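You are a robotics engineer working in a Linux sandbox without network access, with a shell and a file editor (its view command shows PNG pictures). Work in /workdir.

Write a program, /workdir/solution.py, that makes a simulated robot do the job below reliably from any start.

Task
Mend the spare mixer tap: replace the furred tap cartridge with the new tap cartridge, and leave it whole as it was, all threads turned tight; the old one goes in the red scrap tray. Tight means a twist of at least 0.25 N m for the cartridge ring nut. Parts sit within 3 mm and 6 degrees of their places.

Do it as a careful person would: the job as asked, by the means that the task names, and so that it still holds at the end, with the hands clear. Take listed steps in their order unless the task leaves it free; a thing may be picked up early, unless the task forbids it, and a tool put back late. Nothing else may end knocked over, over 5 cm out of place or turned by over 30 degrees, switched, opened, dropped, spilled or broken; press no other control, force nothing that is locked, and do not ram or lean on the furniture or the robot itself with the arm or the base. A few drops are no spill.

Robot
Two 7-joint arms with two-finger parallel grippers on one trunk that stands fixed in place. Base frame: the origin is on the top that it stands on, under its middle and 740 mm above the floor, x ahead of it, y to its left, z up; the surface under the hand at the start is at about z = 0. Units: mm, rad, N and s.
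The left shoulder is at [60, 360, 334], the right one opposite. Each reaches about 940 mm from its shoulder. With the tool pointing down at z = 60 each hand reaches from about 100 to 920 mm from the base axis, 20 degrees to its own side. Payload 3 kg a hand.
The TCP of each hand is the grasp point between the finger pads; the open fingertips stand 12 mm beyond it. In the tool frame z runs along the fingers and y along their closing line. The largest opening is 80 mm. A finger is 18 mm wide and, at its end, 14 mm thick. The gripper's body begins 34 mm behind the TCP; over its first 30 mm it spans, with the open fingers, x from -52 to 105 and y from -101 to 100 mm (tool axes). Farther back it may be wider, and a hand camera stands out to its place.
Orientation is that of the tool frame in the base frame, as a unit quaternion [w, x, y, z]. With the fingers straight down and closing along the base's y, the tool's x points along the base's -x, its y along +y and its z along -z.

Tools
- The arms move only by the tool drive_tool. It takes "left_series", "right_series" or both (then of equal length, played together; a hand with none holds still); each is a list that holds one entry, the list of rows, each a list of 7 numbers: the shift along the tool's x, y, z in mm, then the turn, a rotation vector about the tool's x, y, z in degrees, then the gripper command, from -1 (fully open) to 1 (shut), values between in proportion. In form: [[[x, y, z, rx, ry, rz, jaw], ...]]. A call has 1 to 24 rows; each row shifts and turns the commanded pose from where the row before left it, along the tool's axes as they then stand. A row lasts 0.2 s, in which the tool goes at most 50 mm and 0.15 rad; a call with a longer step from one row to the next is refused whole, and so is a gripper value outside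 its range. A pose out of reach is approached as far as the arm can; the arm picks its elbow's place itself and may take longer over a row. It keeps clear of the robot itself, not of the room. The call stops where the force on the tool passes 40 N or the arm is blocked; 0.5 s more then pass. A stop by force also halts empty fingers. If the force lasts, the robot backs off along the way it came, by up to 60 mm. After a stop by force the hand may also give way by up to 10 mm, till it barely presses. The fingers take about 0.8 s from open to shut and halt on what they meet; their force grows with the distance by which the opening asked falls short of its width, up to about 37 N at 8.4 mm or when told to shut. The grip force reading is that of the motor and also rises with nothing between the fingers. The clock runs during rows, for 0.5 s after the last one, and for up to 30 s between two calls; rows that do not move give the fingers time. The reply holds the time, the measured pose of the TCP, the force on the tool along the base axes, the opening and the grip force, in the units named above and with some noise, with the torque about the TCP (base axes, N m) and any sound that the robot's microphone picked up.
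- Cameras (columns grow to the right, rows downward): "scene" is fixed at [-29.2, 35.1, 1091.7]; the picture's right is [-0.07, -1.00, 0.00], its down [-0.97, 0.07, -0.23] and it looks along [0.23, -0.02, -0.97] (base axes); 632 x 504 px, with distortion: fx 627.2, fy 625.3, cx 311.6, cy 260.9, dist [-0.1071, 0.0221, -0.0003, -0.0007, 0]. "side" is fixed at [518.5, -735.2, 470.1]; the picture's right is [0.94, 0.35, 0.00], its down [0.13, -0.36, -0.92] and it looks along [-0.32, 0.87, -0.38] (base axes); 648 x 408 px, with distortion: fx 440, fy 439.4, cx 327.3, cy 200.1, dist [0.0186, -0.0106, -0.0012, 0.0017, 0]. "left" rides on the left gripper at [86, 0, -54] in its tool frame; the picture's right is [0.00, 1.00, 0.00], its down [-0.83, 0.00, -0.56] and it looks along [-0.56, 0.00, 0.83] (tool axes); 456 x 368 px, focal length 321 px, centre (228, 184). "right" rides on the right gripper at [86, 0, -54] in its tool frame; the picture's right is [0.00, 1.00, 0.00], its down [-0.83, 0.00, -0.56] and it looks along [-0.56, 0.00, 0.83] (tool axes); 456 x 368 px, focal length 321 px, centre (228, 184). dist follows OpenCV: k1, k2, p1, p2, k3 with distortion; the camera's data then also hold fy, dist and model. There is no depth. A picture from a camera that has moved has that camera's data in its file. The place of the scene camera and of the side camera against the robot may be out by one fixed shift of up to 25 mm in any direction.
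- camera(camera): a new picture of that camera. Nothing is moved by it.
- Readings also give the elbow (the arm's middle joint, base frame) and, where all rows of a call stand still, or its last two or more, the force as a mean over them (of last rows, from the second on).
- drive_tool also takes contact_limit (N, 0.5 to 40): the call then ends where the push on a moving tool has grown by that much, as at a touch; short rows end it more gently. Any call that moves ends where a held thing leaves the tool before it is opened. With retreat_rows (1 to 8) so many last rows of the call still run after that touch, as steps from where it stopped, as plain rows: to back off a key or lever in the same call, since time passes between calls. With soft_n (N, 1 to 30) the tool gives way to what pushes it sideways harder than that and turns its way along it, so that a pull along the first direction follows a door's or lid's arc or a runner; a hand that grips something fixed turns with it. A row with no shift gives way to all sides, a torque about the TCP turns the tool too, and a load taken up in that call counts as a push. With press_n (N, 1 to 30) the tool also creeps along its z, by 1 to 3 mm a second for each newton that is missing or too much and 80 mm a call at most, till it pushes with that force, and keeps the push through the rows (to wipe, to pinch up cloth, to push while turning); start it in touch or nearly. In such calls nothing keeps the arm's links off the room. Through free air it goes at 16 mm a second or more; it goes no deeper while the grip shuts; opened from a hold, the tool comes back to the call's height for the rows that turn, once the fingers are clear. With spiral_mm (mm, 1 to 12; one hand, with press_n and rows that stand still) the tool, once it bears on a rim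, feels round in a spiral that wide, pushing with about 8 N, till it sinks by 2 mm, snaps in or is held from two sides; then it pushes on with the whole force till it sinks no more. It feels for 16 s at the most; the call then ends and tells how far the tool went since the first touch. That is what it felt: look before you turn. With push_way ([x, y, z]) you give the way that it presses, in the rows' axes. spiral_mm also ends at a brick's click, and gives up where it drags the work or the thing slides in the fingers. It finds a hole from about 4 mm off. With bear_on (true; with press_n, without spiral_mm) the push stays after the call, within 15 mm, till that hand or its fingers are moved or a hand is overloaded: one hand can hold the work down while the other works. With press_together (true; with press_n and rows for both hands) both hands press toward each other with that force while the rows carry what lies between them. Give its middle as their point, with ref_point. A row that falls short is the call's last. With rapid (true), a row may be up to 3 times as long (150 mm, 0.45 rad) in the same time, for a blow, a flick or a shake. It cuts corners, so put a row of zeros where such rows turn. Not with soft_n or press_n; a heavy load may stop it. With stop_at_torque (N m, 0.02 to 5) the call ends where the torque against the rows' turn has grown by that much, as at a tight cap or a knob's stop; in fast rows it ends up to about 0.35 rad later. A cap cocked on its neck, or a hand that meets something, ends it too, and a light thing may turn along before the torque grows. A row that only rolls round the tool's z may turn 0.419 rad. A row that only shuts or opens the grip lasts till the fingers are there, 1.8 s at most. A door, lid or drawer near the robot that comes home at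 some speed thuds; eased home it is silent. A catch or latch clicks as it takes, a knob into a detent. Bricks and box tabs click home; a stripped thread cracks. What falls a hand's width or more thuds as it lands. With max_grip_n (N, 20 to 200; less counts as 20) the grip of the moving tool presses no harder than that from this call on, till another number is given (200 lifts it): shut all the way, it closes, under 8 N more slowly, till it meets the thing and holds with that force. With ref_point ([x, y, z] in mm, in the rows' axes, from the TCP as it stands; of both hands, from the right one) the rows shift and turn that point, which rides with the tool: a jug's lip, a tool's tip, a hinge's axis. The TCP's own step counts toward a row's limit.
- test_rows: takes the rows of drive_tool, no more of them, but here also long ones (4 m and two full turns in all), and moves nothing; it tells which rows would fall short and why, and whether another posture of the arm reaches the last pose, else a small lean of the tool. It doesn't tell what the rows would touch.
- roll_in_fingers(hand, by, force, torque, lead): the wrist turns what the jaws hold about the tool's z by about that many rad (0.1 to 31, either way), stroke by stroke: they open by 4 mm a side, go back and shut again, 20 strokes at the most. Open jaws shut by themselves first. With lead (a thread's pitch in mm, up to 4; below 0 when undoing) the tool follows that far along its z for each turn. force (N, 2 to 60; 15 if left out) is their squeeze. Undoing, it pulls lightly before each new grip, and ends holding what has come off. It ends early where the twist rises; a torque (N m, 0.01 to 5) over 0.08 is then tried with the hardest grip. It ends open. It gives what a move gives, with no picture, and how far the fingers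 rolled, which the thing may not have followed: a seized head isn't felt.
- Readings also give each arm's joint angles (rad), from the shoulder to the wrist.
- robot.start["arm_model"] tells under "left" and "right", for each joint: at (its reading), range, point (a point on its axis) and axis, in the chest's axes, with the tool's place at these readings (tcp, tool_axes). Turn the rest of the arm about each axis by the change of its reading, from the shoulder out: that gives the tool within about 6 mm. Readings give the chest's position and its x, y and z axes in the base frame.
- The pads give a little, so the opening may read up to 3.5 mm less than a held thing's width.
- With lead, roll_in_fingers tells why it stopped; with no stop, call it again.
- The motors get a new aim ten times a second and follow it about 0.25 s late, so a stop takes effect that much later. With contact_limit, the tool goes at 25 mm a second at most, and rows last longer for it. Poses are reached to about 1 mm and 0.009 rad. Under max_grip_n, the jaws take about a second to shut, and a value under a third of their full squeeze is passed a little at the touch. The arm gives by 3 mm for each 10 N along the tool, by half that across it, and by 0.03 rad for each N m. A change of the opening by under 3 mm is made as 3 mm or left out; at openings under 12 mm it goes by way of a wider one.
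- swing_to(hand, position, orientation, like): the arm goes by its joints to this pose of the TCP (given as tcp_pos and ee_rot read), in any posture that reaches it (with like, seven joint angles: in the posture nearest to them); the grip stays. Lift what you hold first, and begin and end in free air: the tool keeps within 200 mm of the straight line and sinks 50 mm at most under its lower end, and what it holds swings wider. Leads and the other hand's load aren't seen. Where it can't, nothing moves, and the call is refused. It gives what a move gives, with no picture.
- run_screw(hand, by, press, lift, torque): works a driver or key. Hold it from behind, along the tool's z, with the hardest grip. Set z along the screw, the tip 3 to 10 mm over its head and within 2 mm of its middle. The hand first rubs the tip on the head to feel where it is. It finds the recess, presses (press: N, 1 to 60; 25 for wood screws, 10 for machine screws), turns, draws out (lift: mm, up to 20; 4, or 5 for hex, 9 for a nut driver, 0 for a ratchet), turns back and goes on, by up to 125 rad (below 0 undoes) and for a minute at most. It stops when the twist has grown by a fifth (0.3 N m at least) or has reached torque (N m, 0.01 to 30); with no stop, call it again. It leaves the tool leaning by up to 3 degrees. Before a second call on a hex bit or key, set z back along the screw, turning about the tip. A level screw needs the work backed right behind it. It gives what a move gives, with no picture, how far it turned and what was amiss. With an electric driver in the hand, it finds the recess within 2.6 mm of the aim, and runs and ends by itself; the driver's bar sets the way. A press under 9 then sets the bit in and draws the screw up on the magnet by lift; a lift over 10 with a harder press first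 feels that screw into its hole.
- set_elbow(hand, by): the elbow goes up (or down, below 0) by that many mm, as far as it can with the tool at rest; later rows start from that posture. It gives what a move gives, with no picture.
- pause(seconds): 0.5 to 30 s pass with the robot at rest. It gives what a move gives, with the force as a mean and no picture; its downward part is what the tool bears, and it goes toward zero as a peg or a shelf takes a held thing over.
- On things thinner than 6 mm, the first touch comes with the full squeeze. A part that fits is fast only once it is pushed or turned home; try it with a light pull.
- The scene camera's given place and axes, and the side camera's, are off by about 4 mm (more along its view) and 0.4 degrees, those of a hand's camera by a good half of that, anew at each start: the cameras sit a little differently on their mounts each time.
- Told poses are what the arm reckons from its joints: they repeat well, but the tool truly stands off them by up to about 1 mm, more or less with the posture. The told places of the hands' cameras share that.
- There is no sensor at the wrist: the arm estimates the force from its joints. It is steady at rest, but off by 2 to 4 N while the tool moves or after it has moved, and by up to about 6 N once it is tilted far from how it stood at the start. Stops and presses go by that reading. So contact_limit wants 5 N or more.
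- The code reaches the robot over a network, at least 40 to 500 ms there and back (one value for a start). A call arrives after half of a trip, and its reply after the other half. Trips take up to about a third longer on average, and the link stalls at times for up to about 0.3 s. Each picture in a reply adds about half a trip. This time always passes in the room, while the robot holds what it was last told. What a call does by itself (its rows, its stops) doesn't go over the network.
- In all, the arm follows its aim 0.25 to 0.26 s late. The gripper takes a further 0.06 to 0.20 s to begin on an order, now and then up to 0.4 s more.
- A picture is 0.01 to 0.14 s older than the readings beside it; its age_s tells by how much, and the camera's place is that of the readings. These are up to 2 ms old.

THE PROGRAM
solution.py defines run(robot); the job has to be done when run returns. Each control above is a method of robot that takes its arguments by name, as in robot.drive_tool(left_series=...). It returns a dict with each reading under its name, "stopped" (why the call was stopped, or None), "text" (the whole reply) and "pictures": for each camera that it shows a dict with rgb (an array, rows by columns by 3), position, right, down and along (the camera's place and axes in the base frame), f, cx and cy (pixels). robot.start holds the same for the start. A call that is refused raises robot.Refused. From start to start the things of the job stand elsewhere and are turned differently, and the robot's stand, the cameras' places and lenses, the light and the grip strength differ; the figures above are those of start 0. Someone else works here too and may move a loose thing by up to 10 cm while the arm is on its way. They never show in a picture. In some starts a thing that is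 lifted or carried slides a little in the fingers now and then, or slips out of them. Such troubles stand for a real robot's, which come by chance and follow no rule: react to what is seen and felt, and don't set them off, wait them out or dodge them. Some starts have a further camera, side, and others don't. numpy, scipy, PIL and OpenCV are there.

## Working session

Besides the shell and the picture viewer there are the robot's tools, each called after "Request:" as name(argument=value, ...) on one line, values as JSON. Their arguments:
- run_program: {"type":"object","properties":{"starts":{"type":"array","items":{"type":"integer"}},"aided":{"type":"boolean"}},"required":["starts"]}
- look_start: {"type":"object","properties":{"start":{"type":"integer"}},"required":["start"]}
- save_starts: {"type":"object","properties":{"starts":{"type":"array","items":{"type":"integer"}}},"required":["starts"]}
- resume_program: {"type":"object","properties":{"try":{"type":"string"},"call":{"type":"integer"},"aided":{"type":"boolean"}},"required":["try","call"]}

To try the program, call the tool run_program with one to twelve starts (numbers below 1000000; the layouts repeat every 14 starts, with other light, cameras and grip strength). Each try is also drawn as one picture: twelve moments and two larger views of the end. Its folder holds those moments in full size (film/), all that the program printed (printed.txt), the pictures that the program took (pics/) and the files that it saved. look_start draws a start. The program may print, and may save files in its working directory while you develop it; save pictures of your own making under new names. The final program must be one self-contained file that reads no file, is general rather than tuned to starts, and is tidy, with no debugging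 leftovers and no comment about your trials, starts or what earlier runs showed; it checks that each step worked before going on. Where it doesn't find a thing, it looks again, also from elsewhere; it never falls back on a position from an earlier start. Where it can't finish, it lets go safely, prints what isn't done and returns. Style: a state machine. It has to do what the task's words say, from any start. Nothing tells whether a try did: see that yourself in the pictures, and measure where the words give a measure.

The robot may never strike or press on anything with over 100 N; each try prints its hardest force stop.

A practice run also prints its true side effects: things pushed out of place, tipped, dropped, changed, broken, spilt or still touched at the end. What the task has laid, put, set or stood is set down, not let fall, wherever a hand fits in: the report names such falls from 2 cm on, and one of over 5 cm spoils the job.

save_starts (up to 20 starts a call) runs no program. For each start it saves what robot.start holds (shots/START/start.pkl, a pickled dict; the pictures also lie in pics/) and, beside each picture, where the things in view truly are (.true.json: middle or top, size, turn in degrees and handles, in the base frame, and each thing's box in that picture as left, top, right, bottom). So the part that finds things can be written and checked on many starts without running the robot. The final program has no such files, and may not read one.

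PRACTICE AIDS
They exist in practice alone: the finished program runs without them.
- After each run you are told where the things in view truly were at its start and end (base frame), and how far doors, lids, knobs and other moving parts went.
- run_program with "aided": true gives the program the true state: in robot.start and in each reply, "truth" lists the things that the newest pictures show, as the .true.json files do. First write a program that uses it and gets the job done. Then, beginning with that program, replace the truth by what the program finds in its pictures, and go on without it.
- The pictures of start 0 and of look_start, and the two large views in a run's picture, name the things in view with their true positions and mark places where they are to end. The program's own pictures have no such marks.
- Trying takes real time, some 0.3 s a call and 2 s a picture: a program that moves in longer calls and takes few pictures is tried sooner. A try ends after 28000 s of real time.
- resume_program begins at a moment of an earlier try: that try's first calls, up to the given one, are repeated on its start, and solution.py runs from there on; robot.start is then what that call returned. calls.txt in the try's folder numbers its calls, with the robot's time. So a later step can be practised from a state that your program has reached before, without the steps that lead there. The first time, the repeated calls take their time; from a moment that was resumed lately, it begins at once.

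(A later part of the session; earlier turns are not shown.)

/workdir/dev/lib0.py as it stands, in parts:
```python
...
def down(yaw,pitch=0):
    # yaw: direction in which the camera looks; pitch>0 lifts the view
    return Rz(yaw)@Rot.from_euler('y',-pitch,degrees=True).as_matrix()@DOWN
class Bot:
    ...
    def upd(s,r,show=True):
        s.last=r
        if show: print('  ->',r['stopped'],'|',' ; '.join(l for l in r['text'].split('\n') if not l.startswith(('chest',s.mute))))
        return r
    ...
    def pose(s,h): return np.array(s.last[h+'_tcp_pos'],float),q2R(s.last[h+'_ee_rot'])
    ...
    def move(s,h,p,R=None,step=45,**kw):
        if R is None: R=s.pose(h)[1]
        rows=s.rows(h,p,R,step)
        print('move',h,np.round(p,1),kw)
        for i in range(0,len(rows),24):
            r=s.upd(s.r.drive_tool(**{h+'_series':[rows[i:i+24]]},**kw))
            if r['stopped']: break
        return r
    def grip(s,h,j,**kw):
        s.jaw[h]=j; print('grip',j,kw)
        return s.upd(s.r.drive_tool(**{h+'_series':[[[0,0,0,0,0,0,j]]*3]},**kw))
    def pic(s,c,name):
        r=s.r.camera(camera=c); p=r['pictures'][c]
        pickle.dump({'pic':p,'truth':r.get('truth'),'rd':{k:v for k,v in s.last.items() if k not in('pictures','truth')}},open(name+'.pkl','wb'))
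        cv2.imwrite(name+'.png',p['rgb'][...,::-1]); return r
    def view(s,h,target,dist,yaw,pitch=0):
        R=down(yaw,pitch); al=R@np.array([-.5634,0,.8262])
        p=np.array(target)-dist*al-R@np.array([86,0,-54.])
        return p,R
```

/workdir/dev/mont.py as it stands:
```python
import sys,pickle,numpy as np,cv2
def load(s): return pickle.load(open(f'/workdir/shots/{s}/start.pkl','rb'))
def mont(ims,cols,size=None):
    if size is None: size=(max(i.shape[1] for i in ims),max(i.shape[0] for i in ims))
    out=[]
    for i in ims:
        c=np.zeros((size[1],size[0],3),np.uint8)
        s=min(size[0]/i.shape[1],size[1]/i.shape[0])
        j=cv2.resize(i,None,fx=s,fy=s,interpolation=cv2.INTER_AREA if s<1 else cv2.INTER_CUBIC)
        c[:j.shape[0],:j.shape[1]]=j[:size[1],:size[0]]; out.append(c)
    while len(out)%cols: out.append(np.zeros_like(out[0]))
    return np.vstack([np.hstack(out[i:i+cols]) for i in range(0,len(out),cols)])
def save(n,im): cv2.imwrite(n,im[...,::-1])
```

```bash
cd /workdir; cat > dev/pr.sh <<'E'
#!/bin/bash
sed -E 's/right_//g; s/left_/L/g; s/ ; L?joint angles[^;]*//; s/ ; L?elbow[^;]*//; s/ ; (right|left) joints allow[^;]*//; s/ ; L?ee_rot[^;]*//' runs/$1*/printed.txt
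E
chmod +x dev/pr.sh; dev/pr.sh 003 | cut -c1-250; cat > dev/sh.py <<'E'
import sys,glob;sys.path.insert(0,'/workdir/dev')
from mont import *
d=glob.glob(f'/workdir/runs/{sys.argv[1]}*')[0]; cols=int(sys.argv[2]); sc=float(sys.argv[3])
ims=[cv2.rotate(cv2.imread(f'{d}/{n}.png'),cv2.ROTATE_180)[...,::-1].copy() for n in sys.argv[4:]]
for i,n in zip(ims,sys.argv[4:]): cv2.putText(i,n,(5,360),0,.6,(255,255,0),1)
save('/workdir/dev/m1.png',mont(ims,cols,(int(456*sc),int(368*sc))))
E
python3 dev/sh.py 003 4 1 a1 a3 a4 a5 a7 a8 a9 a10
```

```text
move right [260 100 300] {}
  -> None | t: 3.1 ; tcp_pos: [259.5, 100.0, 300.8]; wrist_force: [0.9, 1.2, 1.3] ; ft_torque: [-0.21, -0.14, -0.05] ; opening: 79.9 ; gripper_force: 0.0; elbow: [70.9, -310.1, 657.0]
move right [260 240 190] {}
  -> None | t: 4.6 ; tcp_pos: [260.4, 240.4, 190.2]; wrist_force: [0.1, 0.8, 2.1] ; ft_torque: [-0.1, -0.11, -0.16] ; opening: 79.9 ; gripper_force: 0.0; elbow: [158.1, -177.8, 586.9]
move right [260 240 128] {}
  -> None | t: 6.8 ; tcp_pos: [260.3, 241.0, 128.0]; wrist_force: [0.5, 1.3, 0.8] ; ft_torque: [-0.13, -0.03, 0.0] ; opening: 79.9 ; gripper_force: 0.1; elbow: [166.0, -155.1, 565.0]
move right [260 240 128] {}
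  -> None | t: 7.7 ; tcp_pos: [259.9, 239.7, 128.1]; wrist_force: [0.6, 1.2, 1.0] ; ft_torque: [-0.06, -0.04, 0.01] ; opening: 79.9 ; gripper_force: 0.1; elbow: [165.0, -155.0, 565.9]
grip 1.0 {}
  -> None | t: 10.3 ; tcp_pos: [259.5, 239.7, 127.9]; wrist_force: [0.9, 1.0, 0.9] ; mean force: [0.67, 1.01, 0.94] ; ft_torque: [-0.07, 0.01, -0.02] ; opening: 42.0 ; gripper_force: 36.9; elbow: [165.0, -155.0, 565.9]
  -> None | t: 12.3 ; tcp_pos: [259.5, 239.7, 127.9]; wrist_force: [2.3, 5.0, -7.7] ; mean force: [2.31, 5.02, -7.74] ; ft_torque: [-0.02, -0.01, -0.02] ; opening: 42.0 ; gripper_force: 37.1; elbow: [165.0, -155.0, 565.9]
  -> None | t: 13.8 ; tcp_pos: [259.9, 239.8, 135.7]; wrist_force: [0.6, -0.2, -0.4] ; mean force: [0.61, -0.07, 0.02] ; ft_torque: [0.04, 0.14, -0.02] ; opening: 42.0 ; gripper_force: 36.8; elbow: [164.1, -157.9, 569.2]; heard: pop
  -> None | t: 15.4 ; tcp_pos: [259.5, 239.7, 139.4]; wrist_force: [-0.1, 0.0, -0.6] ; mean force: [-0.03, -0.02, -0.59] ; ft_torque: [0.02, 0.06, -0.06] ; opening: 42.0 ; gripper_force: 37.1; elbow: [163.1, -159.9, 569.9]
  -> None | t: 17.0 ; tcp_pos: [259.5, 239.6, 143.4]; wrist_force: [0.8, -0.2, -0.2] ; mean force: [0.79, -0.18, -0.2] ; ft_torque: [-0.01, 0.06, -0.1] ; opening: 42.0 ; gripper_force: 37.1; elbow: [161.9, -161.0, 572.0]
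  -> None | t: 18.5 ; tcp_pos: [259.7, 239.3, 148.1]; wrist_force: [-0.1, 0.3, -0.6] ; mean force: [-0.03, 0.56, -0.25] ; ft_torque: [0.03, -0.01, -0.02] ; opening: 42.0 ; gripper_force: 37.2; elbow: [160.9, -163.1, 574.2]
  -> None | t: 20.1 ; tcp_pos: [259.5, 239.5, 152.1]; wrist_force: [1.0, 1.3, -0.2] ; mean force: [1.02, 1.29, -0.28] ; ft_torque: [-0.29, 0.16, -0.11] ; opening: 42.0 ; gripper_force: 37.2; elbow: [161.0, -164.0, 576.0]
move right [260 240 200] {}
  -> None | t: 21.8 ; tcp_pos: [260.5, 239.6, 200.4]; wrist_force: [0.5, -0.1, -0.6] ; ft_torque: [0.05, -0.07, -0.15] ; opening: 42.0 ; gripper_force: 37.1; elbow: [151.9, -182.0, 591.7]
     T {'name': 'new tap cartridge', 'centre': [171.0, -5.0, 34.0], 'size': [35.0, 35.0, 68.0], 'yaw': -99.0, 'tilt': 0, 'foot_top_z': [0.0, 68.0]}
     T {'name': 'cartridge ring nut', 'centre': [260.0, 240.0, 96.0], 'size': [50.0, 50.0, 25.0], 'yaw': 180.0, 'tilt': 0, 'foot_top_z': [84.0, 109.0]}
     T {'name': 'mixer lever', 'centre': [261.0, 274.0, 202.0], 'size': [42.0, 110.0, 32.0], 'yaw': 179.0, 'tilt': 0, 'foot_top_z': [186.0, 218.0]}
     T {'name': 'furred tap cartridge', 'centre': [260.0, 240.0, 95.0], 'size': [35.0, 35.0, 68.0], 'yaw': 180.0, 'tilt': 0, 'foot_top_z': [61.0, 129.0]}
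move right [360  60 200] {}
  -> None | t: 24.8 ; tcp_pos: [360.5, 61.1, 199.7]; wrist_force: [-0.3, 1.4, 0.1] ; ft_torque: [-0.09, -0.06, -0.04] ; opening: 42.0 ; gripper_force: 36.4; elbow: [131.9, -271.9, 640.0]
move right [360  60  30] {}
  -> None | t: 27.1 ; tcp_pos: [360.8, 58.9, 30.9]; wrist_force: [-0.1, 0.8, 0.2] ; ft_torque: [0.01, 0.05, -0.06] ; opening: 42.0 ; gripper_force: 36.8; elbow: [209.0, -192.9, 571.9]
move right [360  60   5] {'contact_limit': 6}
  -> stopped in row 8 (right hand): the force on the tool changed by as much as was asked; the commanded pose now lies on the row's line, as far along as the tool got | t: 29.4 ; tcp_pos: [360.0, 59.9, 14.2]; wrist_force: [1.1, 0.4, 1.6] ; ft_torque:
     T {'name': 'new tap cartridge', 'centre': [171.0, -5.0, 34.0], 'size': [35.0, 35.0, 68.0], 'yaw': -99.0, 'tilt': 0, 'foot_top_z': [0.0, 68.0]}
     T {'name': 'cartridge ring nut', 'centre': [260.0, 240.0, 96.0], 'size': [50.0, 50.0, 25.0], 'yaw': 180.0, 'tilt': 0, 'foot_top_z': [84.0, 109.0]}
     T {'name': 'mixer lever', 'centre': [361.0, 94.0, 16.0], 'size': [42.0, 110.0, 32.0], 'yaw': 180.0, 'tilt': 0, 'foot_top_z': [0.0, 32.0]}
grip -1.0 {}
  -> None | t: 31.6 ; tcp_pos: [360.0, 60.0, 14.2]; wrist_force: [1.6, 0.5, 1.9] ; mean force: [1.51, 0.5, 1.83] ; ft_torque: [-0.11, 0.14, -0.15] ; opening: 79.9 ; gripper_force: 0.1; elbow: [213.9, -184.0, 561.0]
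move right [360  60 100] {}
  -> None | t: 32.7 ; tcp_pos: [360.6, 59.0, 99.7]; wrist_force: [1.0, 0.4, 1.1] ; ft_torque: [-0.05, 0.01, -0.1] ; opening: 79.9 ; gripper_force: 0.1; elbow: [179.9, -229.0, 608.0]
     T {'name': 'new tap cartridge', 'centre': [171.0, -5.0, 34.0], 'size': [35.0, 35.0, 68.0], 'yaw': -99.0, 'tilt': 0, 'foot_top_z': [0.0, 68.0]}
     T {'name': 'cartridge ring nut', 'centre': [260.0, 240.0, 96.0], 'size': [50.0, 50.0, 25.0], 'yaw': 180.0, 'tilt': 0, 'foot_top_z': [84.0, 109.0]}
     T {'name': 'mixer lever', 'centre': [361.0, 94.0, 16.0], 'size': [42.0, 110.0, 32.0], 'yaw': 180.0, 'tilt': 0, 'foot_top_z': [0.0, 32.0]}
move right [360  60 200] {}
  -> None | t: 34.5 ; tcp_pos: [360.1, 59.8, 200.5]; wrist_force: [1.4, 1.1, 0.1] ; ft_torque: [-0.11, 0.19, -0.09] ; opening: 79.9 ; gripper_force: 0.0; elbow: [131.0, -273.1, 641.0]
move right [260 240 170] {}
  -> None | t: 36.3 ; tcp_pos: [259.8, 240.5, 169.3]; wrist_force: [0.7, 0.8, -0.2] ; ft_torque: [0.03, 0.08, -0.08] ; opening: 79.9 ; gripper_force: 0.1; elbow: [163.0, -171.0, 580.1]
     T {'name': 'new tap cartridge', 'centre': [171.0, -5.0, 34.0], 'size': [35.0, 35.0, 68.0], 'yaw': -99.0, 'tilt': 0, 'foot_top_z': [0.0, 68.0]}
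     T {'name': 'cartridge ring nut', 'centre': [260.0, 240.0, 96.0], 'size': [50.0, 50.0, 25.0], 'yaw': 180.0, 'tilt': 0, 'foot_top_z': [84.0, 109.0]}
     T {'name': 'mixer lever', 'centre': [361.0, 94.0, 16.0], 'size': [42.0, 110.0, 32.0], 'yaw': 180.0, 'tilt': 0, 'foot_top_z': [0.0, 32.0]}
     T {'name': 'furred tap cartridge', 'centre': [260.0, 240.0, 95.0], 'size': [35.0, 35.0, 68.0], 'yaw': 180.0, 'tilt': 0, 'foot_top_z': [61.0, 129.0]}
move right [260.  197.3 165.6] {}
  -> None | t: 38.2 ; tcp_pos: [260.2, 196.9, 166.0]; wrist_force: [0.8, -0.8, 0.0] ; ft_torque: [0.11, 0.29, 0.05] ; opening: 79.9 ; gripper_force: 0.0; elbow: [183.1, -226.1, 605.1]
move right [260 240 170] {}
  -> None | t: 40.2 ; tcp_pos: [259.8, 239.7, 170.1]; wrist_force: [0.6, -0.1, 0.8] ; ft_torque: [-0.08, 0.04, -0.02] ; opening: 79.9 ; gripper_force: 0.0; elbow: [153.8, -170.1, 581.9]
move right [260 240  96] {}
  -> None | t: 41.9 ; tcp_pos: [260.5, 240.2, 95.3]; wrist_force: [1.1, 0.3, 1.5] ; ft_torque: [-0.19, 0.16, 0.06] ; opening: 79.9 ; gripper_force: 0.0; elbow: [169.0, -140.9, 550.9]
move right [260 240  96] {}
  -> None | t: 42.9 ; tcp_pos: [259.6, 239.9, 97.1]; wrist_force: [0.1, 0.1, 0.7] ; ft_torque: [0.0, 0.01, 0.03] ; opening: 79.9 ; gripper_force: 0.1; elbow: [168.0, -142.0, 552.1]
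  -> None | t: 119.5 ; tcp_pos: [259.7, 240.0, 101.5]; wrist_force: [0.5, 0.7, 1.2] ; mean force: [0.5, 0.63, 1.16] ; ft_torque: [0.06, 0.04, -0.04] ; opening: 74.3 ; gripper_force: 0.0; elbow: [280.2, -187.8, 501.9] ; fingers rolled: -16.074 ; strok
     T {'name': 'new tap cartridge', 'centre': [171.0, -5.0, 34.0], 'size': [35.0, 35.0, 68.0], 'yaw': -99.0, 'tilt': 0, 'foot_top_z': [0.0, 68.0]}
     T {'name': 'cartridge ring nut', 'centre': [260.0, 240.0, 100.0], 'size': [50.0, 50.0, 25.0], 'yaw': 20.0, 'tilt': 0, 'foot_top_z': [88.0, 113.0]}
     T {'name': 'mixer lever', 'centre': [361.0, 94.0, 16.0], 'size': [42.0, 110.0, 32.0], 'yaw': 180.0, 'tilt': 0, 'foot_top_z': [0.0, 32.0]}
     T {'name': 'furred tap cartridge', 'centre': [260.0, 240.0, 95.0], 'size': [35.0, 35.0, 68.0], 'yaw': 180.0, 'tilt': 0, 'foot_top_z': [61.0, 129.0]}
```

View /workdir/dev/m1.png

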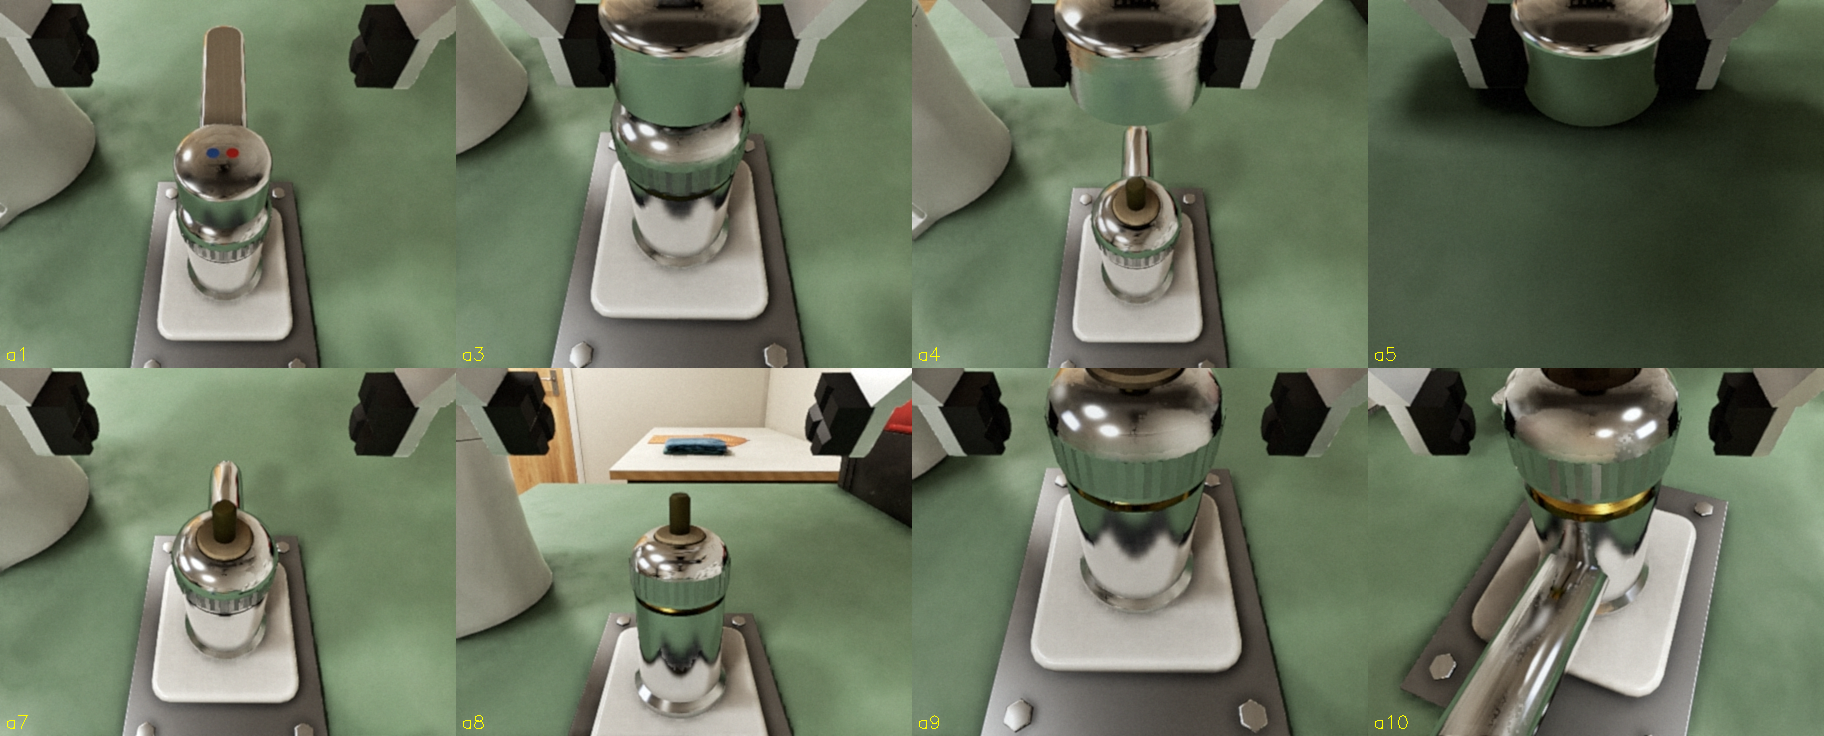

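```bash
cd /workdir; grep rolled runs/003_start0/printed.txt; grep stopped runs/003_start0/printed.txt; tail -4 runs/003_start0/calls.txt; cat dev/lib0.py > solution.py; cat >> solution.py <<'E'
def tr(r):
    for t in r.get('truth',[]):
        if any(k in t['name'] for k in('cartridge','lever','nut')): print('     T',t['name'],t['centre'],t['yaw'],t['tilt'])
def run(robot):
    b=Bot(robot); h='right'; b.jaw[h]=-1.
    b.move(h,[260,240,101],down(270)); b.move(h,[260,240,101],down(180));b.move(h,[260,240,101],down(90)); 
    for i in range(6):
        p,R=b.pose(h)
        b.move(h,[260,240,p[2]],down(45))
        b.grip(h,1.)
        b.upd(robot.drive_tool(right_series=[[[0,0,-1.5/16,0,0,-22.5,1]]*4]))
        b.upd(robot.drive_tool(right_series=[[[0,0,-1.5,0,0,0,1]]*2+[[0,0,0,0,0,0,1]]*3]))
        tr(b.pic(h,f'b{i}'))
        if b.last['right_wrist_force'][2]>-4: break
        b.upd(robot.drive_tool(right_series=[[[0,0,1.5,0,0,0,1]]*2]))
        b.grip(h,-1.)
E
```

```text
  -> None | t: 119.5 ; right_tcp_pos: [259.7, 240.0, 101.5] ; right_ee_rot: [0.002, 0.574, 0.819, 0.001] ; right_wrist_force: [0.5, 0.7, 1.2] ; right_mean force: [0.5, 0.63, 1.16] ; right_ft_torque: [0.06, 0.04, -0.04] ; right_opening: 74.3 ; right_gripper_force: 0.0 ; right_joint angles: [0.426, 0.86, 0.923, 1.84, -0.876, 0.911, -3.29] ; right_elbow: [280.2, -187.8, 501.9] ; fingers rolled: -16.074 ; strokes: 7
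  -> stopped in row 8 (right hand): the force on the tool changed by as much as was asked; the commanded pose now lies on the row's line, as far along as the tool got | t: 29.4 ; right_tcp_pos: [360.0, 59.9, 14.2] ; right_ee_rot: [0.003, -0.707, 0.707, -0.001] ; right_wrist_force: [1.1, 0.4, 1.6] ; right_ft_torque: [-0.06, 0.13, -0.2] ; right_opening: 42.0 ; right_gripper_force: 37.0 ; right_joint angles: [0.808, 0.546, 0.113, 2.293, -0.202, 0.307, -0.471] ; right_elbow: [215.1, -184.1, 562.0] ; right joints allow a turn about the tool's z of: [3.316, -3.84] ; stopped in row 8 (right hand): the force on the tool changed by as much as was asked; the commanded pose now lies on the row's line, as far along as the tool got
31 42.9 s drive_tool
32 43.1 s camera
33 119.5 s roll_in_fingers
34 119.8 s camera
```

Request:
resume_program(try="003_start0", call=33, aided=true)

```text
start 0: the program ran to its end; ended at 147 s after 15 calls; force stops 0; side effects: mixer nut is still touched; picture: runs/004_start0/film.png
truly, at the start (base frame, mm): new tap cartridge middle [171.0, -5.0, 34.0], turned -99.0 degrees; cartridge ring nut middle [260.0, 240.0, 96.0], turned 180.0 degrees; mixer lever middle [260.0, 274.0, 129.0], turned 180.0 degrees; scrap dish top [255.0, -260.0, 4.0], turned -90.0 degrees; leaflet middle [572.0, 45.0, 133.0], turned -94.0 degrees; hobby tool box lid middle [684.0, 590.0, 167.0], turned to -0.0 degrees (shut 0.0, open 105.0)
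truly, at the end (base frame, mm): new tap cartridge middle [171.0, -5.0, 34.0], turned -99.0 degrees; cartridge ring nut middle [261.0, 239.0, 104.0], turned -160.0 degrees; mixer lever middle [361.0, 94.0, 16.0], turned 180.0 degrees; furred tap cartridge middle [260.0, 240.0, 95.0], turned 180.0 degrees; scrap dish top [255.0, -260.0, 4.0], turned -90.0 degrees; leaflet middle [572.0, 45.0, 133.0], turned -94.0 degrees; hobby tool box lid middle [684.0, 590.0, 167.0], turned to -0.0 degrees (shut 0.0, open 105.0)
truly, parts that move: hobby tool box lid turns from 0 (shut) to 105 (open) degrees: -0 at the start, -0 to -0 on the way, -0 at the end
 right joints allow a turn about the tool's z of: [3.316, -3.142]
grip -1.0 {}
  -> None | t: 137.7 ; right_tcp_pos: [259.7, 240.2, 101.4] ; right_ee_rot: [-0.001, 0.924, -0.382, 0.0] ; right_wrist_force: [1.2, 1.2, 0.9] ; right_mean force: [0.98, 0.9, 0.91] ; right_ft_torque: [-0.2, 0.14, -0.19] ; right_opening: 79.9 ; right_gripper_force: 0.0 ; right_joint angles: [0.77, 0.642, 0.51, 1.88, -0.452, 0.733, -0.822] ; right_elbow: [208.9, -158.9, 543.9] ; right joints allow a turn about the tool's z of: [3.316, -3.142]
move right [260.  240.  101.4] {}
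  -> None | t: 140.9 ; right_tcp_pos: [260.3, 240.0, 102.0] ; right_ee_rot: [0.0, -0.383, 0.924, 0.003] ; right_wrist_force: [1.1, 1.6, 0.8] ; right_ft_torque: [-0.02, 0.1, 0.04] ; right_opening: 79.9 ; right_gripper_force: 0.0 ; right_joint angles: [1.031, 0.579, 0.227, 1.897, -0.194, 0.681, 0.585] ; right_elbow: [167.9, -144.0, 554.0] ; right joints allow a turn about the tool's z of: [1.745, -4.712]
grip 1.0 {}
  -> None | t: 142.7 ; right_tcp_pos: [260.0, 240.2, 101.8] ; right_ee_rot: [0.001, -0.385, 0.923, 0.003] ; right_wrist_force: [1.8, 5.3, 0.6] ; right_mean force: [1.45, 3.8, 0.59] ; right_ft_torque: [-0.07, 0.11, 0.03] ; right_opening: 49.3 ; right_gripper_force: 37.1 ; right_joint angles: [1.031, 0.579, 0.229, 1.897, -0.194, 0.679, 0.583] ; right_elbow: [167.9, -144.0, 554.0] ; right joints allow a turn about the tool's z of: [1.745, -4.712]
  -> None | t: 144.2 ; right_tcp_pos: [259.3, 239.9, 102.3] ; right_ee_rot: [-0.002, 0.924, -0.382, 0.001] ; right_wrist_force: [0.5, 0.9, 2.2] ; right_ft_torque: [-0.09, 0.07, -0.02] ; right_opening: 49.3 ; right_gripper_force: 36.8 ; right_joint angles: [0.782, 0.637, 0.496, 1.883, -0.442, 0.73, -0.829] ; right_elbow: [207.1, -159.1, 544.8] ; right joints allow a turn about the tool's z of: [3.316, -3.142]
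  -> None | t: 146.0 ; right_tcp_pos: [260.0, 239.5, 105.2] ; right_ee_rot: [-0.002, 0.924, -0.384, 0.001] ; right_wrist_force: [0.1, 1.3, 0.0] ; right_mean force: [0.34, 1.26, 0.18] ; right_ft_torque: [-0.08, 0.02, -0.15] ; right_opening: 49.1 ; right_gripper_force: 37.4 ; right_joint angles: [0.778, 0.63, 0.499, 1.885, -0.436, 0.733, -0.829] ; right_elbow: [206.0, -159.9, 547.0] ; right joints allow a turn about the tool's z of: [3.142, -3.142]
     T new tap cartridge [171.0, -5.0, 34.0] -99.0 0
     T cartridge ring nut [261.0, 239.0, 104.0] -160.0 0
     T mixer lever [361.0, 94.0, 16.0] 180.0 0
     T furred tap cartridge [260.0, 240.0, 95.0] 180.0 0
```

```bash
cd /workdir; dev/pr.sh 004 | cut -c1-220; cat runs/004_start0/calls.txt | tail -18
```

```text
move right [260 240 101] {}
  -> None | t: 120.9 ; tcp_pos: [260.1, 240.1, 100.8]; wrist_force: [0.8, 0.4, -0.2] ; ft_torque: [-0.01, 0.19, -0.13] ; opening: 79.9 ; gripper_force: 0.1; elbow: [272.0, -184.1, 509.1]
move right [260 240 101] {}
  -> None | t: 124.0 ; tcp_pos: [259.7, 240.0, 101.0]; wrist_force: [1.7, -0.7, -0.4] ; ft_torque: [0.17, 0.1, 0.01] ; opening: 79.9 ; gripper_force: 0.1; elbow: [229.9, -167.1, 535.2]
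move right [260 240 101] {}
  -> None | t: 127.2 ; tcp_pos: [259.8, 240.3, 101.2]; wrist_force: [0.5, 0.9, -0.6] ; ft_torque: [-0.13, 0.04, -0.19] ; opening: 79.9 ; gripper_force: 0.0; elbow: [185.9, -149.9, 549.9]
move right [260.  240.  101.2] {}
  -> None | t: 129.2 ; tcp_pos: [259.8, 239.8, 100.9]; wrist_force: [0.8, 1.2, 0.3] ; ft_torque: [-0.06, -0.03, -0.06] ; opening: 79.9 ; gripper_force: 0.1; elbow: [165.9, -144.2, 555.0]
grip 1.0 {}
  -> None | t: 131.0 ; tcp_pos: [259.7, 240.1, 100.9]; wrist_force: [0.3, 1.4, 0.0] ; mean force: [0.38, 1.47, 0.11] ; ft_torque: [-0.12, -0.1, -0.09] ; opening: 49.3 ; gripper_force: 36.7; elbow: [165.9, -143.2, 553.8]
  -> None | t: 132.6 ; tcp_pos: [259.7, 240.2, 101.5]; wrist_force: [1.1, 0.7, 0.9] ; ft_torque: [-0.19, 0.18, -0.21] ; opening: 49.1 ; gripper_force: 36.9; elbow: [210.0, -159.1, 544.2]
  -> None | t: 134.4 ; tcp_pos: [259.7, 240.2, 101.5]; wrist_force: [2.2, 4.0, -6.0] ; mean force: [2.1, 4.03, -5.92] ; ft_torque: [-0.14, 0.11, -0.22] ; opening: 49.1 ; gripper_force: 37.1; elbow: [208.9, -158.9, 543.9]
     T new tap cartridge [171.0, -5.0, 34.0] -99.0 0
     T cartridge ring nut [260.0, 240.0, 101.0] 110.0 0
     T mixer lever [361.0, 94.0, 16.0] 180.0 0
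     T furred tap cartridge [260.0, 240.0, 95.0] 180.0 0
  -> None | t: 136.0 ; tcp_pos: [259.7, 240.2, 101.5]; wrist_force: [1.2, 1.5, 0.5] ; ft_torque: [-0.19, 0.12, -0.26] ; opening: 49.1 ; gripper_force: 36.7; elbow: [208.9, -158.9, 543.9]
grip -1.0 {}
  -> None | t: 137.7 ; tcp_pos: [259.7, 240.2, 101.4]; wrist_force: [1.2, 1.2, 0.9] ; mean force: [0.98, 0.9, 0.91] ; ft_torque: [-0.2, 0.14, -0.19] ; opening: 79.9 ; gripper_force: 0.0; elbow: [208.9, -158.9, 543.9]
move right [260.  240.  101.4] {}
  -> None | t: 140.9 ; tcp_pos: [260.3, 240.0, 102.0]; wrist_force: [1.1, 1.6, 0.8] ; ft_torque: [-0.02, 0.1, 0.04] ; opening: 79.9 ; gripper_force: 0.0; elbow: [167.9, -144.0, 554.0]
grip 1.0 {}
  -> None | t: 142.7 ; tcp_pos: [260.0, 240.2, 101.8]; wrist_force: [1.8, 5.3, 0.6] ; mean force: [1.45, 3.8, 0.59] ; ft_torque: [-0.07, 0.11, 0.03] ; opening: 49.3 ; gripper_force: 37.1; elbow: [167.9, -144.0, 554.0]
  -> None | t: 144.2 ; tcp_pos: [259.3, 239.9, 102.3]; wrist_force: [0.5, 0.9, 2.2] ; ft_torque: [-0.09, 0.07, -0.02] ; opening: 49.3 ; gripper_force: 36.8; elbow: [207.1, -159.1, 544.8]
  -> None | t: 146.0 ; tcp_pos: [260.0, 239.5, 105.2]; wrist_force: [0.1, 1.3, 0.0] ; mean force: [0.34, 1.26, 0.18] ; ft_torque: [-0.08, 0.02, -0.15] ; opening: 49.1 ; gripper_force: 37.4; elbow: [206.0, -159.9, 547.0]
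     T new tap cartridge [171.0, -5.0, 34.0] -99.0 0
     T cartridge ring nut [261.0, 239.0, 104.0] -160.0 0
     T mixer lever [361.0, 94.0, 16.0] 180.0 0
     T furred tap cartridge [260.0, 240.0, 95.0] 180.0 0
31 42.9 s drive_tool
32 43.1 s camera
33 119.5 s roll_in_fingers
34 120.9 s drive_tool
35 124.0 s drive_tool
36 127.2 s drive_tool
37 129.2 s drive_tool
38 131.0 s drive_tool
39 132.6 s drive_tool
40 134.4 s drive_tool
41 134.7 s camera
42 136.0 s drive_tool
43 137.7 s drive_tool
44 140.9 s drive_tool
45 142.7 s drive_tool
46 144.2 s drive_tool
47 146.0 s drive_tool
48 146.3 s camera
```

```bash
cd /workdir; cat dev/lib0.py > solution.py; cat >> solution.py <<'E'
def tr(r):
    for t in r.get('truth',[]):
        if any(k in t['name'] for k in('cartridge','lever','nut')): print('     T',t['name'],t['centre'],t['yaw'],t['tilt'])
def run(robot):
    b=Bot(robot); h='right'; b.jaw[h]=1.
    b.move(h,[260,240,180],step=10); tr(b.pic(h,'c0'))
    b.move(h,[260,100,180],down(70))
    b.move(h,[280,-80,180],down(70))
    b.move(h,[280,-80,30],down(70)); b.move(h,[280,-80,0],down(70),step=3,contact_limit=6); tr(b.pic(h,'c1'))
    b.grip(h,-1.); b.move(h,[280,-80,80]); tr(b.pic(h,'c2'))
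    b.move(h,[280,-80,180]); b.move(h,[260,240,170],down(90)); b.pic(h,'c3')
    b.move(h,*b.view(h,[260,240,100],150,90,30)); b.pic(h,'c4')
    b.move(h,[260,240,170],down(90))
    b.move(h,[260,240,108],down(90),step=15); b.pic(h,'c5')
    b.grip(h,1.)
    for i in range(6):
        b.upd(robot.drive_tool(right_series=[[[0,0,-2,0,0,0,1]]*2+[[0,0,0,0,0,0,1]]*2]))
    b.move(h,[260,240,200],down(90),step=10); tr(b.pic(h,'c6'))
    b.move(h,[255,-260,200],down(45))
    b.move(h,[255,-260,70],down(45)); b.move(h,[255,-260,30],down(45),step=3,contact_limit=6); tr(b.pic(h,'c7'))
    b.grip(h,-1.); b.move(h,[255,-260,180]); tr(b.pic(h,'c8'))
    b.move(h,[260,240,180],down(90))
    b.move(h,[260,240,130],down(90)); b.pic(h,'c9')
    b.move(h,*b.view(h,[260,240,80],150,90,-33)); b.pic(h,'c10')
    b.move(h,[260,200,200],down(90))
    for k,y in enumerate([120,60,0,-60]):
        b.move(h,[171,-5,200],down(y)) if k==0 else None
        b.move(h,*b.view(h,[171,-5,30],130,y,0)); b.pic(h,f'd{k}')
E
```

```text
(no output)
```

Request:
resume_program(try="004_start0", call=47, aided=true)

```text
start 0: the program ran to its end; ended at 223 s after 51 calls; force stops 0; side effects: mixer worn was dropped, not set down; picture: runs/005_start0/film.png
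truly, at the start (base frame, mm): new tap cartridge middle [171.0, -5.0, 34.0], turned -99.0 degrees; cartridge ring nut middle [260.0, 240.0, 96.0], turned 180.0 degrees; mixer lever middle [260.0, 274.0, 129.0], turned 180.0 degrees; scrap dish top [255.0, -260.0, 4.0], turned -90.0 degrees; leaflet middle [572.0, 45.0, 133.0], turned -94.0 degrees; hobby tool box lid middle [684.0, 590.0, 167.0], turned to -0.0 degrees (shut 0.0, open 105.0)
truly, at the end (base frame, mm): new tap cartridge middle [171.0, -5.0, 34.0], turned -99.0 degrees; cartridge ring nut middle [281.0, -80.0, 13.0], turned 135.0 degrees; mixer lever middle [361.0, 94.0, 16.0], turned 180.0 degrees; furred tap cartridge middle [236.0, -274.0, 21.0], turned 170.0 degrees; scrap dish top [255.0, -261.0, 4.0], turned -90.0 degrees; red scrap tray middle [255.0, -261.0, 13.0], turned -90.0 degrees; leaflet middle [572.0, 45.0, 133.0], turned -94.0 degrees; hobby tool box lid middle [684.0, 590.0, 167.0], turned to -0.0 degrees (shut 0.0, open 105.0)
truly, parts that move: hobby tool box lid turns from 0 (shut) to 105 (open) degrees: -0 at the start, -0 to -0 on the way, -0 at the end
 0.002] ; right_wrist_force: [-0.1, 0.2, -0.4] ; right_ft_torque: [0.23, 0.07, -0.09] ; right_opening: 79.7 ; right_gripper_force: 0.0 ; right_joint angles: [0.04, 1.422, 1.646, 1.925, -1.414, 1.59, 0.4] ; right_elbow: [368.0, -265.1, 387.0] ; right joints allow a turn about the tool's z of: [2.094, -4.014]
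move right [171  -5 200] {}
  -> None | t: 210.5 ; right_tcp_pos: [170.6, -5.3, 201.4] ; right_ee_rot: [0.001, 0.866, -0.499, -0.001] ; right_wrist_force: [1.3, 0.6, 0.3] ; right_ft_torque: [0.01, 0.24, -0.08] ; right_opening: 79.7 ; right_gripper_force: 0.0 ; right_joint angles: [-0.515, 1.396, 1.792, 2.663, -1.29, 1.517, 0.063] ; right_elbow: [367.9, -442.0, 407.2] ; right joints allow a turn about the tool's z of: [2.094, -3.665]
move right [164.6   6.   83.4] {}
  -> None | t: 211.9 ; right_tcp_pos: [164.1, 5.4, 82.9] ; right_ee_rot: [0.004, 0.866, -0.5, 0.0] ; right_wrist_force: [0.8, 0.4, 1.2] ; right_ft_torque: [-0.07, -0.03, 0.13] ; right_opening: 79.7 ; right_gripper_force: 0.0 ; right_joint angles: [-0.414, 1.398, 1.429, 2.642, -1.604, 1.354, 0.126] ; right_elbow: [380.1, -410.9, 377.0] ; right joints allow a turn about the tool's z of: [1.92, -3.665]
move right [177.4   6.   83.4] {}
  -> None | t: 214.6 ; right_tcp_pos: [177.4, 5.8, 83.8] ; right_ee_rot: [0.001, -0.497, 0.868, 0.0] ; right_wrist_force: [0.3, 0.8, 1.7] ; right_ft_torque: [-0.26, 0.1, -0.01] ; right_opening: 79.7 ; right_gripper_force: 0.0 ; right_joint angles: [-0.438, 1.407, 1.433, 2.635, -1.613, 1.361, 1.15] ; right_elbow: [378.9, -419.0, 374.1] ; right joints allow a turn about the tool's z of: [0.873, -4.712]
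move right [183.8  -5.   83.4] {}
  -> None | t: 219.4 ; right_tcp_pos: [183.7, -4.7, 84.3] ; right_ee_rot: [0.001, 0.0, 1.0, 0.002] ; right_wrist_force: [1.1, 0.6, 0.7] ; right_ft_torque: [0.02, -0.08, -0.21] ; right_opening: 79.7 ; right_gripper_force: 0.0 ; right_joint angles: [0.319, 0.143, 0.822, 2.782, -0.396, 0.278, 1.518] ; right_elbow: [136.9, -271.0, 639.0] ; right joints allow a turn about the tool's z of: [0.698, -5.76]
move right [177.4 -16.   83.4] {}
  -> None | t: 222.7 ; right_tcp_pos: [177.7, -16.4, 83.5] ; right_ee_rot: [-0.002, 0.497, 0.868, -0.001] ; right_wrist_force: [0.5, 0.8, 0.7] ; right_ft_torque: [-0.09, 0.03, -0.12] ; right_opening: 79.7 ; right_gripper_force: 0.0 ; right_joint angles: [2.091, 0.101, -0.777, 2.826, 0.302, 0.255, 2.065] ; right_elbow: [65.1, -252.9, 643.1] ; right joints allow a turn about the tool's z of: [0.524, -5.934]
```

```bash
cd /workdir; dev/pr.sh 005 | grep -v 'T new\|T mixer' | sed 's/ ; ft_torque[^;]*//; s/; elbow[^;]*//' | cut -c1-200 | head -75; python3 dev/sh.py 005 5 0.85 c0 c1 c2 c3 c4 c5 c6 c7 c8 c9 c10 d0 d1 d2 d3
```

```text
move right [260 240 180] {}
  -> None | t: 148.4 ; tcp_pos: [260.2, 240.4, 180.2]; wrist_force: [-0.2, 0.4, 0.3]; opening: 49.1 ; gripper_force: 36.5
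     T cartridge ring nut [261.0, 240.0, 179.0] -160.0 0
     T furred tap cartridge [260.0, 240.0, 95.0] 180.0 0
move right [260 100 180] {}
  -> None | t: 151.3 ; tcp_pos: [260.6, 99.4, 179.6]; wrist_force: [1.0, 0.8, 0.4]; opening: 49.3 ; gripper_force: 36.9
move right [280 -80 180] {}
  -> None | t: 153.2 ; tcp_pos: [279.3, -79.6, 179.7]; wrist_force: [1.1, 0.9, 0.5]; opening: 49.3 ; gripper_force: 36.6
move right [280 -80  30] {}
  -> None | t: 154.8 ; tcp_pos: [280.0, -79.1, 29.7]; wrist_force: [0.0, 1.2, -0.2]; opening: 49.1 ; gripper_force: 37.2
move right [280 -80   0] {'contact_limit': 6}
  -> stopped in row 7 (right hand): the force on the tool changed by as much as was asked; the commanded pose now lies on the row's line, as far along as the tool got | t: 157.0 ; tcp_pos: [280.3, -79
     T cartridge ring nut [281.0, -80.0, 13.0] 135.0 0
     T furred tap cartridge [260.0, 240.0, 95.0] 180.0 0
grip -1.0 {}
  -> None | t: 159.2 ; tcp_pos: [280.3, -79.4, 13.4]; wrist_force: [0.5, 0.7, 1.3] ; mean force: [0.5, 0.67, 1.36]; opening: 79.9 ; gripper_force: 0.1
move right [280 -80  80] {}
  -> None | t: 160.3 ; tcp_pos: [279.4, -80.4, 80.5]; wrist_force: [0.7, 0.4, 0.6]; opening: 79.9 ; gripper_force: 0.1
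     T cartridge ring nut [281.0, -80.0, 13.0] 135.0 0
     T furred tap cartridge [260.0, 240.0, 95.0] 180.0 0
move right [280 -80 180] {}
  -> None | t: 162.1 ; tcp_pos: [280.7, -80.0, 179.9]; wrist_force: [0.7, 1.3, -0.7]; opening: 79.9 ; gripper_force: 0.0
move right [260 240 170] {}
  -> None | t: 164.5 ; tcp_pos: [260.0, 241.0, 169.9]; wrist_force: [1.4, 1.6, 1.2]; opening: 79.9 ; gripper_force: 0.0
move right [260.  206.3 161.3] {}
  -> None | t: 166.4 ; tcp_pos: [259.4, 205.8, 161.2]; wrist_force: [1.0, -0.3, -0.3]; opening: 79.9 ; gripper_force: 0.0
move right [260 240 170] {}
  -> None | t: 168.3 ; tcp_pos: [260.0, 239.5, 169.9]; wrist_force: [0.6, 0.2, 0.7]; opening: 79.9 ; gripper_force: 0.0
move right [260 240 108] {}
  -> None | t: 170.1 ; tcp_pos: [259.8, 240.5, 107.9]; wrist_force: [1.3, 0.9, 0.7]; opening: 79.9 ; gripper_force: 0.1
grip 1.0 {}
  -> None | t: 172.5 ; tcp_pos: [259.8, 240.4, 108.1]; wrist_force: [0.1, 0.9, 0.8] ; mean force: [0.62, 0.92, 0.69]; opening: 32.9 ; gripper_force: 36.7
  -> None | t: 174.0 ; tcp_pos: [260.7, 240.8, 111.5]; wrist_force: [2.3, 2.3, -0.3] ; mean force: [2.29, 2.51, -0.43]; opening: 23.0 ; gripper_force: 37.3
  -> None | t: 175.6 ; tcp_pos: [260.7, 240.0, 111.8]; wrist_force: [1.0, 3.2, -7.9] ; mean force: [1.48, 3.54, -7.99]; opening: 23.0 ; gripper_force: 37.1
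  -> None | t: 177.1 ; tcp_pos: [260.2, 239.6, 113.3]; wrist_force: [1.0, 2.4, -12.8] ; mean force: [0.96, 3.06, -13.1]; opening: 23.0 ; gripper_force: 37.0
  -> None | t: 178.7 ; tcp_pos: [260.2, 239.5, 118.4]; wrist_force: [0.3, -1.8, -12.8] ; mean force: [0.57, 0.3, -13.23]; opening: 23.0 ; gripper_force: 37.1
  -> None | t: 180.4 ; tcp_pos: [260.2, 240.1, 123.4]; wrist_force: [1.5, 1.2, -13.7] ; mean force: [1.39, 0.89, -13.74]; opening: 23.0 ; gripper_force: 36.5
  -> None | t: 181.9 ; tcp_pos: [260.0, 240.1, 132.7]; wrist_force: [1.4, 2.1, -11.5] ; mean force: [0.97, 1.62, -12.89]; opening: 23.0 ; gripper_force: 37.2
move right [260 240 200] {}
  -> None | t: 184.1 ; tcp_pos: [260.6, 239.8, 199.2]; wrist_force: [1.1, -0.2, -0.3]; opening: 23.0 ; gripper_force: 36.7
     T cartridge ring nut [281.0, -80.0, 13.0] 135.0 0
     T furred tap cartridge [261.0, 239.0, 184.0] -180.0 2
move right [ 255 -260  200] {}
  -> None | t: 188.2 ; tcp_pos: [257.2, -214.2, 197.5]; wrist_force: [1.8, 0.3, -1.0]; opening: 23.0 ; gripper_force: 36.9; right hand out of reach, approached as far as the arm can: row 11 (row 11: j
move right [ 255 -260   70] {}
  -> None | t: 189.2 ; tcp_pos: [257.4, -214.1, 194.2]; wrist_force: [0.8, 0.6, -0.7]; opening: 23.0 ; gripper_force: 36.8; right hand out of reach, approached as far as the arm can: row 1 (row 1: joi
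move right [ 255 -260   30] {'contact_limit': 6}
  -> None | t: 190.5 ; tcp_pos: [259.1, -214.9, 189.3]; wrist_force: [1.3, 0.8, 0.9]; opening: 23.0 ; gripper_force: 36.8; right hand out of reach, approached as far as the arm can: row 3 (row 3: join
  -> None | t: 191.8 ; tcp_pos: [260.1, -215.3, 184.0]; wrist_force: [1.0, 0.5, 0.0]; opening: 23.0 ; gripper_force: 37.1; right hand out of reach, approached as far as the arm can: row 3 (row 3: join
  -> None | t: 193.2 ; tcp_pos: [261.1, -216.6, 178.7]; wrist_force: [1.3, 0.1, -0.6]; opening: 23.0 ; gripper_force: 36.7; right hand out of reach, approached as far as the arm can: row 3 (row 3: joi
     T cartridge ring nut [281.0, -80.0, 13.0] 135.0 0
     T furred tap cartridge [261.0, -216.0, 164.0] 139.0 2
grip -1.0 {}
  -> None | t: 195.6 ; tcp_pos: [261.2, -216.7, 178.7]; wrist_force: [0.3, 0.8, 0.2] ; mean force: [0.56, 0.63, 0.02]; opening: 79.7 ; gripper_force: 0.1; heard: thud
move right [ 255 -260  180] {}
  -> None | t: 196.5 ; tcp_pos: [261.7, -218.4, 178.7]; wrist_force: [0.4, 0.7, -0.2]; opening: 79.7 ; gripper_force: 0.1; right hand out of reach, approached as far as the arm can: row 1 (row 1: join
     T cartridge ring nut [281.0, -80.0, 13.0] 135.0 0
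     T furred tap cartridge [236.0, -274.0, 21.0] 170.0 90
move right [260 240 180] {}
  -> None | t: 198.5 ; tcp_pos: [261.6, -60.2, 178.5]; wrist_force: [1.1, 1.4, 0.4]; opening: 79.7 ; gripper_force: 0.1; right hand out of reach, approached as far as the arm can: row 4 (row 4: the ar
move right [260 240 130] {}
  -> None | t: 202.6 ; tcp_pos: [261.2, 239.7, 129.1]; wrist_force: [0.0, 0.0, 1.6]; opening: 79.7 ; gripper_force: 0.1
move right [260.  279.3 137.8] {}
  -> None | t: 206.4 ; tcp_pos: [259.8, 278.5, 138.4]; wrist_force: [1.3, 1.6, 1.3]; opening: 79.7 ; gripper_force: 0.0
move right [260 200 200] {}
  -> None | t: 208.6 ; tcp_pos: [260.1, 201.2, 200.6]; wrist_force: [-0.1, 0.2, -0.4]; opening: 79.7 ; gripper_force: 0.0
move right [171  -5 200] {}
  -> None | t: 210.5 ; tcp_pos: [170.6, -5.3, 201.4]; wrist_force: [1.3, 0.6, 0.3]; opening: 79.7 ; gripper_force: 0.0
move right [164.6   6.   83.4] {}
  -> None | t: 211.9 ; tcp_pos: [164.1, 5.4, 82.9]; wrist_force: [0.8, 0.4, 1.2]; opening: 79.7 ; gripper_force: 0.0
move right [177.4   6.   83.4] {}
  -> None | t: 214.6 ; tcp_pos: [177.4, 5.8, 83.8]; wrist_force: [0.3, 0.8, 1.7]; opening: 79.7 ; gripper_force: 0.0
move right [183.8  -5.   83.4] {}
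  -> None | t: 219.4 ; tcp_pos: [183.7, -4.7, 84.3]; wrist_force: [1.1, 0.6, 0.7]; opening: 79.7 ; gripper_force: 0.0
move right [177.4 -16.   83.4] {}
```

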